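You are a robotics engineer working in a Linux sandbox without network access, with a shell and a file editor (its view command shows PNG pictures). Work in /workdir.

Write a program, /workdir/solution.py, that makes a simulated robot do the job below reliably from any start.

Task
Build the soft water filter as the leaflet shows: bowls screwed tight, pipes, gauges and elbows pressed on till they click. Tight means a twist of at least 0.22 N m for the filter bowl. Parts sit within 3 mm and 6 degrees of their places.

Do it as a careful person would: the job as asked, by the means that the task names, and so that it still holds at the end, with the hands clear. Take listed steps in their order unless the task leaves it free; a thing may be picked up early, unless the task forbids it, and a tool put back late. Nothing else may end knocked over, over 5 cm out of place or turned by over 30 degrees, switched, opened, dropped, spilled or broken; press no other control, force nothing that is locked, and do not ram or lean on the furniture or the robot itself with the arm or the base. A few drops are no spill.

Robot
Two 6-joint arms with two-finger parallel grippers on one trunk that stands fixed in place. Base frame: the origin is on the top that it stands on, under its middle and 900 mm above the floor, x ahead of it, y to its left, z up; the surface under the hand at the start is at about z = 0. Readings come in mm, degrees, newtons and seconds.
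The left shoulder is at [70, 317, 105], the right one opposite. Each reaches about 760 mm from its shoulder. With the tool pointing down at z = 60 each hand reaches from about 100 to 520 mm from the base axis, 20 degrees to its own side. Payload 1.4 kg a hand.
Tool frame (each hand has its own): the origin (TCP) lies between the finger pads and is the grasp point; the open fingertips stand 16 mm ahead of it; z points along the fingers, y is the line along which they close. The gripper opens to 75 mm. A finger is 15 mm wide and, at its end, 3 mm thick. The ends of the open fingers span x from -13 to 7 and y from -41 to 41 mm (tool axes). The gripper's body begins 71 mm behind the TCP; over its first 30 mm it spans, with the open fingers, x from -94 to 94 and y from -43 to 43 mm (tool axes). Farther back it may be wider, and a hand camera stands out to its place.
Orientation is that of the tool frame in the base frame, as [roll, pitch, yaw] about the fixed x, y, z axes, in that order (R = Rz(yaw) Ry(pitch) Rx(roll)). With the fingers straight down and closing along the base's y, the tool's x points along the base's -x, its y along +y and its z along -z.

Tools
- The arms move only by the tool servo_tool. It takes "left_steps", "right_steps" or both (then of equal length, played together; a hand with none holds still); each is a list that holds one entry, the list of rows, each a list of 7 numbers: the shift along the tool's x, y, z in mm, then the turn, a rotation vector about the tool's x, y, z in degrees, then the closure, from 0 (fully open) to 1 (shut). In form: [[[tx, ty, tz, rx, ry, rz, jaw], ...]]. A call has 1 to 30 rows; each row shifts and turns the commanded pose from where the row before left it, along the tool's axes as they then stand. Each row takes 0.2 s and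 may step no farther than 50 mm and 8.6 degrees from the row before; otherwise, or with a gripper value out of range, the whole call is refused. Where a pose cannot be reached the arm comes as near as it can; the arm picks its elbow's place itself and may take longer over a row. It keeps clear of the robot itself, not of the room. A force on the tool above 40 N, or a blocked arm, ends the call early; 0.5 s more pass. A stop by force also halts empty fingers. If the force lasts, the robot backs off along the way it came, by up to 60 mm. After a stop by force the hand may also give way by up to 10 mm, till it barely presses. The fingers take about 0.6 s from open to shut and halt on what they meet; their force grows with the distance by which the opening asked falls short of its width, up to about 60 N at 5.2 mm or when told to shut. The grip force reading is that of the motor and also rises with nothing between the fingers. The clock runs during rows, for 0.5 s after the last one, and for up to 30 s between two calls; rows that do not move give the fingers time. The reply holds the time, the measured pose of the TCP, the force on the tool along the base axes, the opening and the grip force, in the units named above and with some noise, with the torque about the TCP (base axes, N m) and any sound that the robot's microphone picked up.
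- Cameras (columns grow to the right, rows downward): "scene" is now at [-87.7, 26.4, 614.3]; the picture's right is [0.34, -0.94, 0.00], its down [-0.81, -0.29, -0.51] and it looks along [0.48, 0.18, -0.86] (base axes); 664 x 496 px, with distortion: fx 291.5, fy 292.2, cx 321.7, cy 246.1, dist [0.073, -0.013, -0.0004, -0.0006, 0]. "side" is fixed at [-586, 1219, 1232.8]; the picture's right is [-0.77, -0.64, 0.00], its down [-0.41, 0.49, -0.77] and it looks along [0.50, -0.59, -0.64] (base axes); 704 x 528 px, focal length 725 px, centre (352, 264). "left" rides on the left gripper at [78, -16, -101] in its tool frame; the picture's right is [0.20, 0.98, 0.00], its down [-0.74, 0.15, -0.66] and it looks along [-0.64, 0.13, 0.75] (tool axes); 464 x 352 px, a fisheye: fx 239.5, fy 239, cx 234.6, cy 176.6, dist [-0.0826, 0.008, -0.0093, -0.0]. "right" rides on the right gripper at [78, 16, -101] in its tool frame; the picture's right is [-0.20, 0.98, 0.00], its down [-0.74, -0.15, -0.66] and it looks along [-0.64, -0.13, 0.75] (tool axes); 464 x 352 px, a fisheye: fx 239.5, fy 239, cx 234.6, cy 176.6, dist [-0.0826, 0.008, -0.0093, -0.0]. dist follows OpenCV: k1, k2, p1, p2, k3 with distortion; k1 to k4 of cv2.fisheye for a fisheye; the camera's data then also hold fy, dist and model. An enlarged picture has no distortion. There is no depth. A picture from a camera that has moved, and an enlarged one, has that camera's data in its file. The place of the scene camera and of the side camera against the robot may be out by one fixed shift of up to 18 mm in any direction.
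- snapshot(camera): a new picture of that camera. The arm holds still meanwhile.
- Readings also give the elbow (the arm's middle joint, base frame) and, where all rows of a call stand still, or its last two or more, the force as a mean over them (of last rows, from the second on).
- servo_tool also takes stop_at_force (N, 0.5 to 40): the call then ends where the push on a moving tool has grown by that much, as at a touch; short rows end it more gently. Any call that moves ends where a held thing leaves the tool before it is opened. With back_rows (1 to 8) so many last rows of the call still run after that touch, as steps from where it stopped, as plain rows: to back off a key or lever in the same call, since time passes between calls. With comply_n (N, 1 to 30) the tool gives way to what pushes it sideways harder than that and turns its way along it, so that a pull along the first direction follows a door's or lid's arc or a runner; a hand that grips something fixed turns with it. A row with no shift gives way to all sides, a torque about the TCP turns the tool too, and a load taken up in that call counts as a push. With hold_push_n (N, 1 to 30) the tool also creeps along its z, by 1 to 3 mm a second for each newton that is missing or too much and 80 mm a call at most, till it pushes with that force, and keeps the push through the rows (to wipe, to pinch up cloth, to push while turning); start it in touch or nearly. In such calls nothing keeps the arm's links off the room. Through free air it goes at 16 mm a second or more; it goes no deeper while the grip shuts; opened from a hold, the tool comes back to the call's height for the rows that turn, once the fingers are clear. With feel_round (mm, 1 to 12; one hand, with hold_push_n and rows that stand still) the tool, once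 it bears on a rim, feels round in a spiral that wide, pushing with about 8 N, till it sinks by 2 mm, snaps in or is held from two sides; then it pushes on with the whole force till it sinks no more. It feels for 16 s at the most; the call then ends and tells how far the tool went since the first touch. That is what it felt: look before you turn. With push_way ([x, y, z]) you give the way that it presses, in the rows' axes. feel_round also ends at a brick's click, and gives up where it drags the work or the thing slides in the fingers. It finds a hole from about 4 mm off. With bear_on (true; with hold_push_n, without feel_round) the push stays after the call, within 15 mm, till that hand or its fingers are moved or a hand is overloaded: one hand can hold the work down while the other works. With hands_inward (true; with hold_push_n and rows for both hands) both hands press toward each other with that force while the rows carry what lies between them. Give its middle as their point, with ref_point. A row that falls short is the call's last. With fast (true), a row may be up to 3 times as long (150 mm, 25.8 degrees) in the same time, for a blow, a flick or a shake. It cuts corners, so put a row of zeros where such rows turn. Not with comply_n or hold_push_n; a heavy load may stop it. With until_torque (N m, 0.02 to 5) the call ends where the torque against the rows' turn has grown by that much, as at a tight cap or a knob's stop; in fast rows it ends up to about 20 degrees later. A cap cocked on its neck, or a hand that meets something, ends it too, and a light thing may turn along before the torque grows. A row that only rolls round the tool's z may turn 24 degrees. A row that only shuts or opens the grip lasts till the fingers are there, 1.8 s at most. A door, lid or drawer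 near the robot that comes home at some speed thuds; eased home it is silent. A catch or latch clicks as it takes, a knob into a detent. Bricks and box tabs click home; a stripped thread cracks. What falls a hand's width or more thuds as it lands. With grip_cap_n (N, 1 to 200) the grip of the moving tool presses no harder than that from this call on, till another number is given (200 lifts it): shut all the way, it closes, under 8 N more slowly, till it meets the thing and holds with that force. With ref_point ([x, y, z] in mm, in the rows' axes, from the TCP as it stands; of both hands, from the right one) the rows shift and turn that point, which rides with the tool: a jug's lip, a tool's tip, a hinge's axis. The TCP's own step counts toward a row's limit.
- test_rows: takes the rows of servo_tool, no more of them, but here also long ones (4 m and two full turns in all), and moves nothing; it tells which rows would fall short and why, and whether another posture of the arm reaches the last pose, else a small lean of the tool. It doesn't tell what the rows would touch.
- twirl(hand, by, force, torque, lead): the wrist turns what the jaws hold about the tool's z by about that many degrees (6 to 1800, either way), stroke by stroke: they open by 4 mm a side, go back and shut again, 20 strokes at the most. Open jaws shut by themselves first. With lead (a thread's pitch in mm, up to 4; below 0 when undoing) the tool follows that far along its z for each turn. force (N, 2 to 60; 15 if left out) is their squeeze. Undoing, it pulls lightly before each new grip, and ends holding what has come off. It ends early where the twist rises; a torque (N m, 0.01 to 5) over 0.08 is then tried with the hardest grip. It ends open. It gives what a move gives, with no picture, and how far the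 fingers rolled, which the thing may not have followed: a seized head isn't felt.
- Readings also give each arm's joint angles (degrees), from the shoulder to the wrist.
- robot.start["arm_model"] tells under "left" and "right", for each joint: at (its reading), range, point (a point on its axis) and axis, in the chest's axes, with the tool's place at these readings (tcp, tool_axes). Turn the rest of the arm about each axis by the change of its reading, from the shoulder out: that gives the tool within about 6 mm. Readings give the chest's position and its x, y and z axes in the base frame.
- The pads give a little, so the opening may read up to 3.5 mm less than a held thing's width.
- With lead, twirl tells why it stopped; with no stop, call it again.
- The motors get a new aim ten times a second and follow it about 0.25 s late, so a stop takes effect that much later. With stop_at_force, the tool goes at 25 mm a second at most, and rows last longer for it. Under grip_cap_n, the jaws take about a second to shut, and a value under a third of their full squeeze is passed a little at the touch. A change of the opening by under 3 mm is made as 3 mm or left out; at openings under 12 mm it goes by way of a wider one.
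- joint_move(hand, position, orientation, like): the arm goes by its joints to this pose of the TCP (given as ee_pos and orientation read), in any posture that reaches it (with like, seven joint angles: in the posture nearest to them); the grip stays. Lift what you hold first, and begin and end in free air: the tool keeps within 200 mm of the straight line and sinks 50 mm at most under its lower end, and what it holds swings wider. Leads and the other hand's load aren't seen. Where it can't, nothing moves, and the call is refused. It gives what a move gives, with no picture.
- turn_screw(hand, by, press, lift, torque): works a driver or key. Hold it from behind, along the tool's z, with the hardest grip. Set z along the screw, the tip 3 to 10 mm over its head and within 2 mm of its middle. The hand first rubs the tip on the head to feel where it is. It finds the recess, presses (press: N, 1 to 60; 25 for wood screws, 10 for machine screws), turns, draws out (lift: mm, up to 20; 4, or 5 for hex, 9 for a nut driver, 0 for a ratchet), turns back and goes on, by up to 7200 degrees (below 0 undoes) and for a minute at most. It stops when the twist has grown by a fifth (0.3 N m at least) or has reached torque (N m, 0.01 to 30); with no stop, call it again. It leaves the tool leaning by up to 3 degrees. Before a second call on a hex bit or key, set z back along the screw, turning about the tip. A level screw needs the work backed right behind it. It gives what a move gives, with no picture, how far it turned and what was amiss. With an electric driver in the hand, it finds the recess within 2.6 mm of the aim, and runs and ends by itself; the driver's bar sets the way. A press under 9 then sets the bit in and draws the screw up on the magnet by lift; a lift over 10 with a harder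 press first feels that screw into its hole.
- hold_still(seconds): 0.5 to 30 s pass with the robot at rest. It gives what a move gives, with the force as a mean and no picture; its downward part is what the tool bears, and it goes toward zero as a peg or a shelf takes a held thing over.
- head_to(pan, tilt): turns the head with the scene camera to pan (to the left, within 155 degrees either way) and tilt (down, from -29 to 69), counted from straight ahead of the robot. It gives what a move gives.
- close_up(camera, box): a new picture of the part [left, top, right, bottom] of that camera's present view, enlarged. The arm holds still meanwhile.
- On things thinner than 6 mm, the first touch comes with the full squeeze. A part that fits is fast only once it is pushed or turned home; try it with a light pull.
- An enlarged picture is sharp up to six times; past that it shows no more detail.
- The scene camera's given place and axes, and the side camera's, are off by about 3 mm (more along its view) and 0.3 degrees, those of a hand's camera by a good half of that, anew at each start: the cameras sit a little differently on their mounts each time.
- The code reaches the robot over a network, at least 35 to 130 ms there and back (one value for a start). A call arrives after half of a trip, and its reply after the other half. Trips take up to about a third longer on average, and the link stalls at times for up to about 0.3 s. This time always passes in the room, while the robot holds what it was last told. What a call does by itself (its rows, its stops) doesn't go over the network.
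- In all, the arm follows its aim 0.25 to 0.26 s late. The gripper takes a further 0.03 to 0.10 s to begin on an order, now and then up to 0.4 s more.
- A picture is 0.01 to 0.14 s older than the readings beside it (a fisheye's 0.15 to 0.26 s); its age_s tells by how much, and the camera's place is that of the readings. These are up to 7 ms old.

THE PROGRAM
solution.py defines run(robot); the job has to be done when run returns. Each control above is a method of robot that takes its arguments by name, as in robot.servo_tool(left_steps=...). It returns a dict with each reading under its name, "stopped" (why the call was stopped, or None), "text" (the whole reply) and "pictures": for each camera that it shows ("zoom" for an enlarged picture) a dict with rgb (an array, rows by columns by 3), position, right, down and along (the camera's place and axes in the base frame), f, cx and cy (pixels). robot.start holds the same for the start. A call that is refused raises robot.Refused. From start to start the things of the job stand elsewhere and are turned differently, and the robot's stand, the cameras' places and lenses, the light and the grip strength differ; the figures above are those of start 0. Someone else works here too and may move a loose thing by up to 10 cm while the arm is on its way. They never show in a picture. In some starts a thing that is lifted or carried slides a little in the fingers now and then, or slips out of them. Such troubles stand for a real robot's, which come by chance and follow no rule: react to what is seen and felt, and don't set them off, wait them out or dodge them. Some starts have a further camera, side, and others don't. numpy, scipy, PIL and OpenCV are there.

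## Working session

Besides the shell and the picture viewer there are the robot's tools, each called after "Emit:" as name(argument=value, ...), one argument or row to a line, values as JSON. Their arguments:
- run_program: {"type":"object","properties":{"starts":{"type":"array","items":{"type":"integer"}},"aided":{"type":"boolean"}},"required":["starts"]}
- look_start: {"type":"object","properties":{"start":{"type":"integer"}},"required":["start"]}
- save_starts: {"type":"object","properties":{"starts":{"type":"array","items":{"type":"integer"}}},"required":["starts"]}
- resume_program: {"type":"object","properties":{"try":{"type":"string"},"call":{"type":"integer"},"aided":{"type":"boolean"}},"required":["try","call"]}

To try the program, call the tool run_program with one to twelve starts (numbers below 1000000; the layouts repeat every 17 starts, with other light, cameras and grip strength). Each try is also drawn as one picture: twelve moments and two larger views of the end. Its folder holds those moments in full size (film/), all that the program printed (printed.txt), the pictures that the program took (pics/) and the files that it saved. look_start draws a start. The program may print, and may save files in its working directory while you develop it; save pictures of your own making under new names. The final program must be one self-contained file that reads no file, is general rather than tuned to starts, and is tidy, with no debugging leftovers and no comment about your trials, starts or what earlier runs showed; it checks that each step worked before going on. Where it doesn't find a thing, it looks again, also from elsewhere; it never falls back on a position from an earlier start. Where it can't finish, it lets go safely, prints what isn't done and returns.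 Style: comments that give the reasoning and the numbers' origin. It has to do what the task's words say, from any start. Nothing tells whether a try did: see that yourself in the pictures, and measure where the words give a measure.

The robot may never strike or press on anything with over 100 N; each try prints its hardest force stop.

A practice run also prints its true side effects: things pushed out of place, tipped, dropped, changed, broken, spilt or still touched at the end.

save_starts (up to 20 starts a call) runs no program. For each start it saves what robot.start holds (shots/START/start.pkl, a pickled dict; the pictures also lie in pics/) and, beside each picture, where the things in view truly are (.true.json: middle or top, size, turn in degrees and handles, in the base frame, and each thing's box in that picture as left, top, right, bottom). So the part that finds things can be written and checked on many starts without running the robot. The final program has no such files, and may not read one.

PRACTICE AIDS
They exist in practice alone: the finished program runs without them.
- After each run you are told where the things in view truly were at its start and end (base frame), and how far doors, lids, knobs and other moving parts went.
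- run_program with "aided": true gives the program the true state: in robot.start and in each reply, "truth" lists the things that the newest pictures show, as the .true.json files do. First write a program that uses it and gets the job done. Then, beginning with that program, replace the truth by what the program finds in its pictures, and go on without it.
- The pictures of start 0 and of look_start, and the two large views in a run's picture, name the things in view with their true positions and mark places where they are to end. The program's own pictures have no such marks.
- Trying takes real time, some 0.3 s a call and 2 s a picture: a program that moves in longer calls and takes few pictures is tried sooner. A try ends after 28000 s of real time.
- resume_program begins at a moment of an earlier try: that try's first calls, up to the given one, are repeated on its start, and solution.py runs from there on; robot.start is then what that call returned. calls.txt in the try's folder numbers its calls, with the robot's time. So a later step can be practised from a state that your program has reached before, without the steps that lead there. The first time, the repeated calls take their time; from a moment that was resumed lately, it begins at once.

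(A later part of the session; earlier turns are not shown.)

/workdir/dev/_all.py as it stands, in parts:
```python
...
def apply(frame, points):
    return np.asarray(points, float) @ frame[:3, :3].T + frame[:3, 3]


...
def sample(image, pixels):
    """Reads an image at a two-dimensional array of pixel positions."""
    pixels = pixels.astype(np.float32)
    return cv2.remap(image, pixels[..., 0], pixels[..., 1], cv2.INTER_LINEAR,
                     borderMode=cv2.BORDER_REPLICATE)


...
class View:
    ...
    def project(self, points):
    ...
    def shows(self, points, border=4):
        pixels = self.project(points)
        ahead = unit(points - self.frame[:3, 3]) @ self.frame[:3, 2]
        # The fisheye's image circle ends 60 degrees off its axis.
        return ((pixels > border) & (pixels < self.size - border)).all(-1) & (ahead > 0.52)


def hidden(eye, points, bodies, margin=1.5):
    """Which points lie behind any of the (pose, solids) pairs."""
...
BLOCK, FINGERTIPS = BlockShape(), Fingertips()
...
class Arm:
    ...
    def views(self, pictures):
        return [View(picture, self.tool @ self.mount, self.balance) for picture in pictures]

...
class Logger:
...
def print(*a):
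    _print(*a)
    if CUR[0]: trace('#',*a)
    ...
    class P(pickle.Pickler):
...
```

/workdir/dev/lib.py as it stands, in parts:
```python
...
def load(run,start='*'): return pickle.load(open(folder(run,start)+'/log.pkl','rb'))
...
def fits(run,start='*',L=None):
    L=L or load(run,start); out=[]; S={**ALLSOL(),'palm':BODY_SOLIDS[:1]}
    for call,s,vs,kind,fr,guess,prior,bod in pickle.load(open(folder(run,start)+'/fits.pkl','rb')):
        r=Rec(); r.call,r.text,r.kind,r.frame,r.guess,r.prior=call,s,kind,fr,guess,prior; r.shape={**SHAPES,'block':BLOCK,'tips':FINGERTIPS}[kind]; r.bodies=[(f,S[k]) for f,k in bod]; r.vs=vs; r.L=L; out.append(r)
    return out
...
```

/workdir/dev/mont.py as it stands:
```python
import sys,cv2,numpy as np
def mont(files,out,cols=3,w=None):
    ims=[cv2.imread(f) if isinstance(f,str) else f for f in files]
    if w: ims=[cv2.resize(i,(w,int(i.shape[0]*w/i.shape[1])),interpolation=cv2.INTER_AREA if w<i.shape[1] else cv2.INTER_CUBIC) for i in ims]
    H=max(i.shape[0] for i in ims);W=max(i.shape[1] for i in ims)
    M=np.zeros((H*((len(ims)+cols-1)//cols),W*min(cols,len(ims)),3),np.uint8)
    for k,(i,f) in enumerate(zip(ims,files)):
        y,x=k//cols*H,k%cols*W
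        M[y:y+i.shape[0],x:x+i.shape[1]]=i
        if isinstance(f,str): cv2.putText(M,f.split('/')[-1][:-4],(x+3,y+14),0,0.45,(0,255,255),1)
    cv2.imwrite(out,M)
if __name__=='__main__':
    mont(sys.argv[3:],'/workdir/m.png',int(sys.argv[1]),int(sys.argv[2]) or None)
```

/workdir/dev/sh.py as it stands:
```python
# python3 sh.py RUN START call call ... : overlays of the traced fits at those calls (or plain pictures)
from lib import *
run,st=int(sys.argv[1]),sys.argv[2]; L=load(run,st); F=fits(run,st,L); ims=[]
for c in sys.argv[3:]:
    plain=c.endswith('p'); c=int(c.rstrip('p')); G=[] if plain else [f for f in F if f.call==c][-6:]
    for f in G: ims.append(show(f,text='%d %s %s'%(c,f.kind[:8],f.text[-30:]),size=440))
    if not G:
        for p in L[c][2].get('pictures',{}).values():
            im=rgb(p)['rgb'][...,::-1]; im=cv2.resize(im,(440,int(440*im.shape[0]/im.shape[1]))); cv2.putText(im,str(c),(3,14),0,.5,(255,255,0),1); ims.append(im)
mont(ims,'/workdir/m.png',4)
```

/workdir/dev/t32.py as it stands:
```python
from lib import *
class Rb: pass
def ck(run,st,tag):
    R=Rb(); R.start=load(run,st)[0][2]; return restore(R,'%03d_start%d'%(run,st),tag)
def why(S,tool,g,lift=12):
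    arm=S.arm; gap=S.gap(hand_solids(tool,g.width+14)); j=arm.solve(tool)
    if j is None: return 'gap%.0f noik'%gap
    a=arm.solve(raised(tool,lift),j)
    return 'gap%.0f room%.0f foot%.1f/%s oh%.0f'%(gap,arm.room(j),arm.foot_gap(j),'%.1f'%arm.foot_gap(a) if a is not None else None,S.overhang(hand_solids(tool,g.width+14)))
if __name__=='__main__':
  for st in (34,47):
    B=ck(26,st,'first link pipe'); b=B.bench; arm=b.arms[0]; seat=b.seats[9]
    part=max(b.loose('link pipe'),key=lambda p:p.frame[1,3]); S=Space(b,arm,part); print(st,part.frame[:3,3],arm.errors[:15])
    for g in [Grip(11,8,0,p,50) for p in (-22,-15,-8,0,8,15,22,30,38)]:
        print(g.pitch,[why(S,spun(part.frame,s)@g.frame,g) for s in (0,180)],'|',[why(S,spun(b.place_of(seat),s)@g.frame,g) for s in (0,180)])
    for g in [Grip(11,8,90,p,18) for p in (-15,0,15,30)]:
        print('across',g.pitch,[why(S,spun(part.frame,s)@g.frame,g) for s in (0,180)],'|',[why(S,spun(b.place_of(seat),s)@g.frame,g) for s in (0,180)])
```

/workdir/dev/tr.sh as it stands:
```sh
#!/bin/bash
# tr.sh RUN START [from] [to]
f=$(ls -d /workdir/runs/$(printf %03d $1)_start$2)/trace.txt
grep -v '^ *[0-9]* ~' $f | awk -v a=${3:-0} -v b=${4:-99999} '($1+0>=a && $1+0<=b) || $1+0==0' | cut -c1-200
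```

View /workdir/m.png

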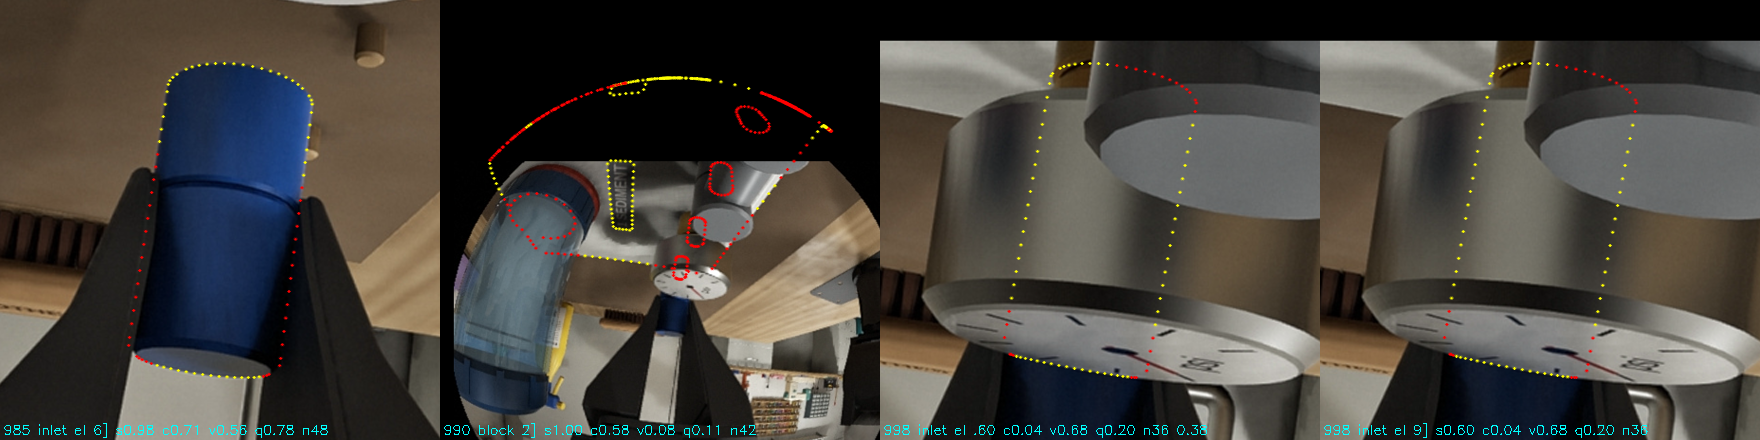

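```bash
cd /workdir/dev; ./tr.sh 26 40 626 680 | cut -c1-150 | grep -v "slid?"; python3 sh.py 26 40 $(./tr.sh 26 40 626 676 | grep " held " | awk '{print $1}' | sed -n '1p;2p;3p;5p') 
```

```text
 626    checkpoint sediment bowl 626
 626  SEAT sediment bowl left [436.1 558.9  12.8] pitch 45 yaw 44.8 -15.3 cost 1.7 1.4 0.15
 629    block left [0. 0. 0. 0. 0. 0.] s0.00 c0.00 v0.00 q0.00 n0
 630    other? [-1.1  2.2  0.2 -0.2 -0.2  0. ] s0.88 c0.62 v1.00 q0.64 n129 0.88
 630    inspect bowl [-1.1  2.2  0.2 -0.2 -0.2  0. ] [435.  561.1  13.1] s0.88 c0.62 v1.00 q0.64 n129
 633    other? [ 0.8 -0.7  0.3  0.1 -0.1 -0. ] s0.84 c0.57 v1.00 q0.58 n123 0.84
 633    inspect bowl [ 0.8 -0.7  0.3  0.1 -0.1 -0. ] [435.8 560.2  13.1] s0.84 c0.57 v1.00 q0.58 n123
 637    gripped 52.7 58.0
 638    held bowl [ 2.   2.  -1.6  0.5 -1.2  0.2] [54.2 -0.  66.9] s0.64 c0.80 v0.80 q0.55 n75
 641    held bowl [ 0.9 -0.3 -0.2  0.5 -0.2 -0.1] [53.6 -0.1 67.7] s0.64 c0.93 v0.80 q0.61 n75
 642    block left [-0.1 -0.7 -0.2 -0.1  0.  -0.1] s1.00 c0.93 v0.03 q0.07 n17
 642    offset [-2.1  1.9 16.1]
 646    held bowl [-0.1 -0.1 -0.1  0.   0.2 -0. ] [53.7 -0.2 67.8] s0.69 c0.93 v0.80 q0.66 n81
 647    block left [-0.3  0.4  0.3 -0.1 -0.   0.1] s1.00 c0.98 v0.04 q0.08 n19
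 647    offset [ 0.4 -0.3 -0.8]
 648    entered 70.0 61.3 [0.7, 0.3, -0.2]
 649    lowered 10.7 [-1.  -0.2  8.5] [1.4, -0.1, 0.9]
 650    held bowl [ 0.2  1.3 -0.   0.6 -0.1 -0. ] [53.8  1.1 67.7] s0.67 c0.85 v0.80 q0.60 n78
 651    block left [ 0.3  0.7  0.7 -0.  -0.   0.1] s0.99 c0.97 v0.21 q0.40 n98
 651    offset [-0.9  0.7 -3.1]
 657    held bowl [-0.1 -1.2 -0.2 -1.3  0.4  0.2] [53.8 -0.  68. ] s0.67 c0.85 v0.81 q0.60 n80
 658    block left [ 0.3  0.4 -0.  -0.   0.1  0.1] s1.00 c0.97 v0.16 q0.32 n77
 658    offset [ 0.3 -1.4 -0.6]
 660    held bowl [ 0.2  0.9  0.1  0.9 -0.1 -0.1] [53.8  0.9 67.9] s0.66 c0.84 v0.80 q0.59 n78
 661    block left [ 0.1 -0.7 -0.1  0.   0.  -0.2] s0.99 c0.93 v0.17 q0.33 n81
 661    offset [ 0.2  2.2 -1.1]
 663    held bowl [ 0.3  0.1 -0.   0.1 -0.2 -0. ] [53.6  1.1 68.1] s0.69 c0.86 v0.80 q0.63 n82
 664    block left [ 0.1  1.   0.4 -0.  -0.   0.2] s1.00 c0.96 v0.18 q0.34 n84
 664    offset [ 0.1 -0.7 -0.8]
 674    block left [ 0.  -0.8  0.7 -0.1  0.  -0.2] s0.87 c0.80 v0.54 q0.75 n247
 675    askew? [4.6 4.5 7.7] 4.6 s0.86 c0.74 v0.97 q0.71 n122 0.41
 675    review [4.6 4.5 7.7] 4.6 -0.12 s0.86 c0.74 v0.97 q0.71 n122
 675  # sediment bowl: the bowl is beside its seat
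 677  SEAT sediment bowl left [361.1 268.8  55.1] pitch 22 yaw 44.7 -15.3 cost 0.16 0.33 0.15
```

View /workdir/m.png

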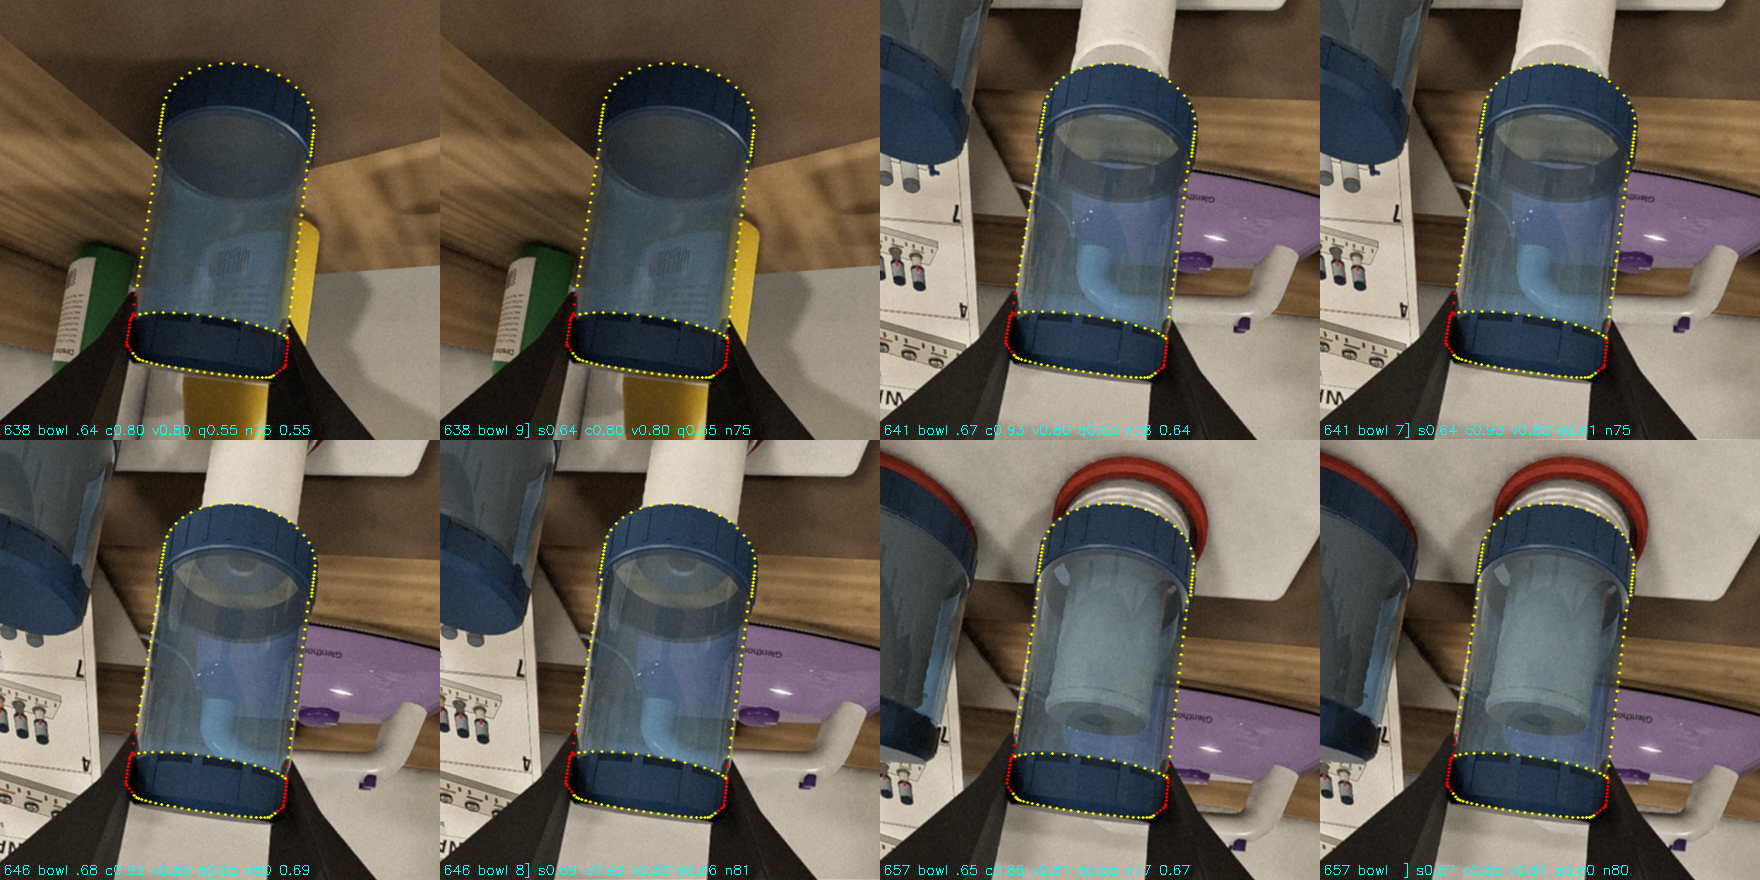

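```bash
cd /workdir/dev; cat > t34.py <<'E'
from lib import *
from t32 import ck
for st in (41,39,35,36,50,47):
    L=load(26,st); F=fits(26,st,L)
    B=ck(26,st,'sediment sealing ring'); b=B.bench
    print(st,'balance',np.round(b.arms[0].balance*100),np.round(b.arms[1].balance*100),np.round(b.scene_balance*100))
    G=[f for f in F if f.kind=='block' and 'left' in f.text and ' s0.9' in f.text]
    out=[]
    for f in G[:4]+G[4::25]:
        v=f.views[0]; P=apply(f.frame,BLOCK.core); P=P[v.shows(P)&~hidden(v.frame[:3,3],P,f.bodies)]
        if len(P)>5: out.append('%d:%s'%(f.call,np.median(sample(v.image,v.project(P)[None])[0],0).astype(int)))
    print('  ',' '.join(out))
E
python3 t34.py; grep -E "inspect link" ../runs/026_start41/trace.txt | head -3;  python3 sh.py 26 41 $(grep -E "inspect link" ../runs/026_start41/trace.txt | head -2 | awk '{print $1}') 405 409
```

```text
41 balance [ 91.  98. 114.] [ 92.  98. 111.] [101. 100.  99.]
   33:[191 191 195] 35:[189 190 192] 37:[182 181 185] 39:[170 171 175] 132:[176 175 179]
39 balance [100.  99. 101.] [ 98.  99. 102.] [100.  99. 101.]
   27:[174 175 171] 29:[151 154 151] 31:[155 158 153] 33:[173 174 170] 65:[147 149 146]
35 balance [ 97.  99. 105.] [ 97.  99. 105.] [ 93. 101. 106.]
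   28:[177 173 165] 30:[177 171 163] 32:[161 158 150] 34:[155 152 144] 66:[152 149 141] 396:[164 161 153] 865:[160 156 148]
36 balance [ 98.  99. 104.] [ 92. 100. 109.] [ 98.  99. 103.]
   27:[127 127 118] 29:[128 127 119] 31:[125 125 117] 33:[127 127 119] 68:[124 122 115]
50 balance [ 98.  99. 104.] [ 96.  99. 105.] [ 98.  99. 103.]
   27:[189 189 180] 29:[191 189 181] 31:[163 161 153] 33:[173 170 163] 59:[177 175 167] 459:[185 183 175]
47 balance [103. 100.  97.] [100. 100. 101.] [102. 100.  99.]
   27:[182 190 195] 29:[183 190 195] 31:[194 202 207] 33:[193 200 206] 64:[170 177 182] 468:[191 199 206]
 977    inspect link pipe [-0.8 -0.2  0.5  0.1 -0.   0.2] [223.8 404.2  19.3] s0.98 c0.09 v1.00 q0.36 n175
 987    inspect link pipe [-0.9 -0.5  0.5 -0.   0.   0.1] [223.7 404.2  19.3] s0.98 c0.09 v1.00 q0.36 n176
 997    inspect link pipe [-0.8 -0.5  0.6  0.   0.   0.1] [223.8 404.2  19.5] s0.98 c0.09 v1.00 q0.36 n176
```

View /workdir/m.png

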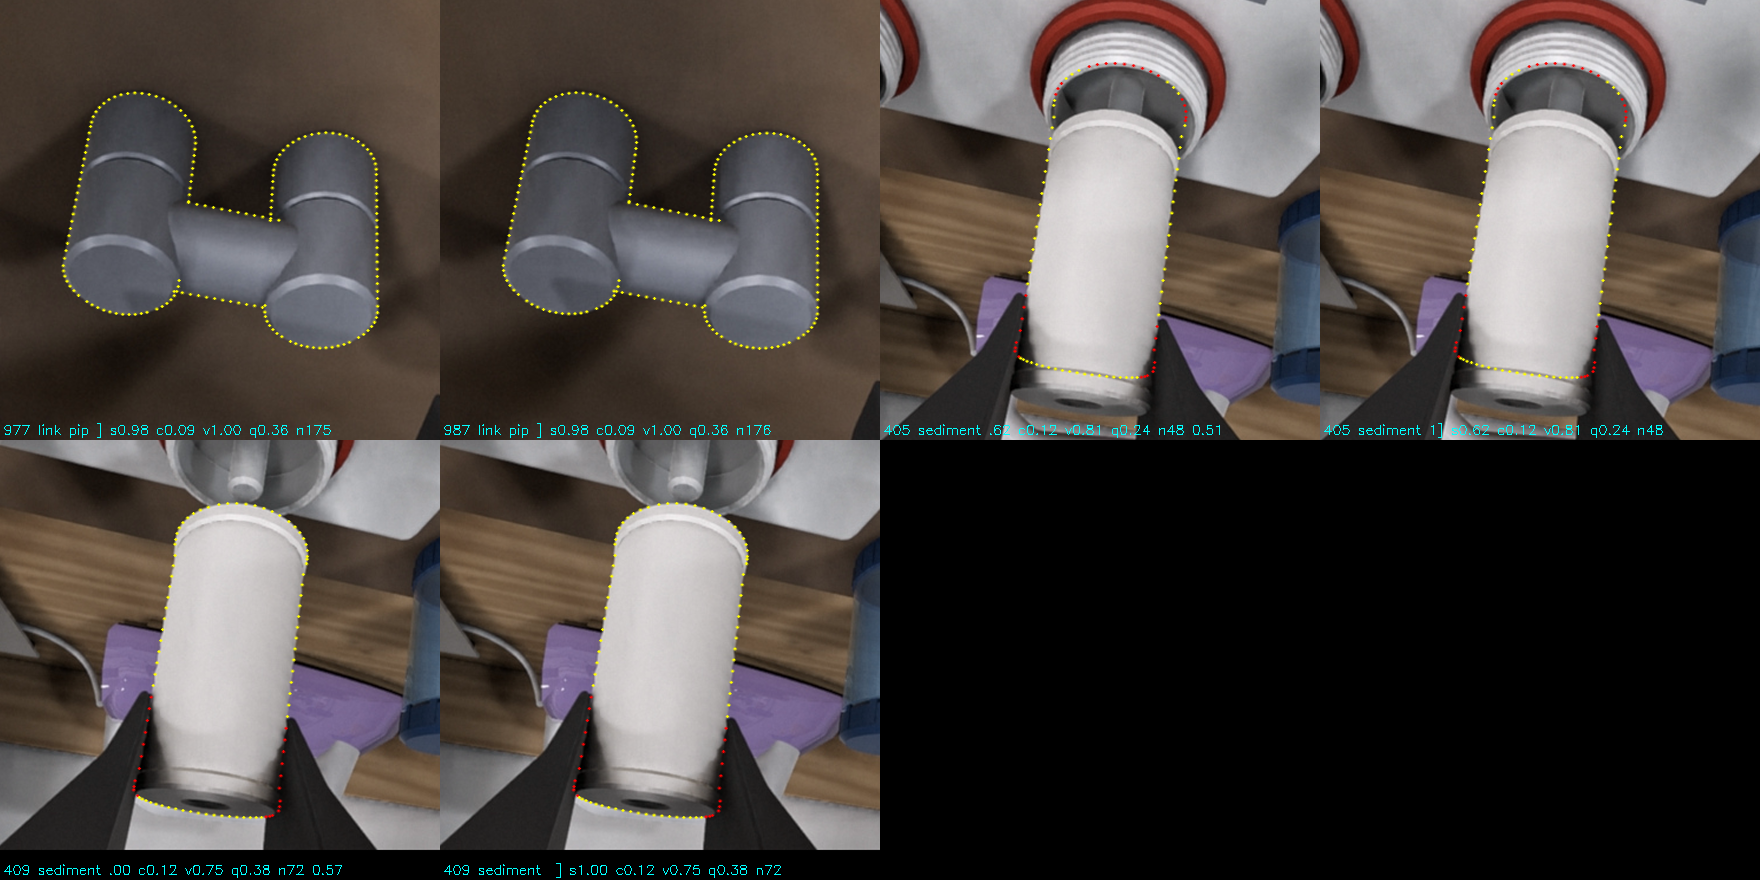

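```bash
cd /workdir/runs; grep -h " ! " 02[0-6]_*/trace.txt | sed -E 's/^ *[0-9]+ +//; s/[0-9]+(\.[0-9]+)?/N/g' | cut -c1-330 | sort | uniq -c | sort -rn | head -20; grep -H "short by" 02[3-6]_*/trace.txt | cut -c1-260 | head
```

```text
     56 ! servo_tool None ['heard: snap']
      5 ! servo_tool None ['left hand out of reach, approached as far as the arm can: row N (row N: joint N at its end (N is at the shoulder); short by N mm and N degrees)']
      3 ! servo_tool stopped in row N (left hand): the held thing left the tool; the commanded pose is now the measured one ['stopped in row N (left hand): the held thing left the tool; the commanded pose is now the measured one']
      3 ! servo_tool None ["left hand out of reach, approached as far as the arm can: row N (row N: the arm would meet the robot's body; short by N mm and N degrees)"]
023_start24/trace.txt: 824     ! servo_tool None ["left hand out of reach, approached as far as the arm can: row 7 (row 7: the arm would meet the robot's body; short by 27.0 mm and 1.0 degrees)"]
023_start32/trace.txt:1144     ! servo_tool None ['left hand out of reach, approached as far as the arm can: row 1 (row 1: joint 6 at its end (1 is at the shoulder); short by 4.0 mm and 1.0 degrees)']
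023_start32/trace.txt:1151     ! servo_tool None ['left hand out of reach, approached as far as the arm can: row 1 (row 1: joint 6 at its end (1 is at the shoulder); short by 5.0 mm and 1.0 degrees)']
023_start32/trace.txt:1157     ! servo_tool None ['left hand out of reach, approached as far as the arm can: row 1 (row 1: joint 6 at its end (1 is at the shoulder); short by 6.0 mm and 1.0 degrees)']
023_start32/trace.txt:1163     ! servo_tool None ['left hand out of reach, approached as far as the arm can: row 1 (row 1: joint 6 at its end (1 is at the shoulder); short by 5.0 mm and 1.0 degrees)']
023_start33/trace.txt: 811     ! servo_tool None ["left hand out of reach, approached as far as the arm can: row 6 (row 6: the arm would meet the robot's body; short by 28.0 mm and 1.0 degrees)"]
023_start33/trace.txt: 851     ! servo_tool None ["left hand out of reach, approached as far as the arm can: row 2 (row 2: the arm would meet the robot's body; short by 4.0 mm and 1.0 degrees)"]
```

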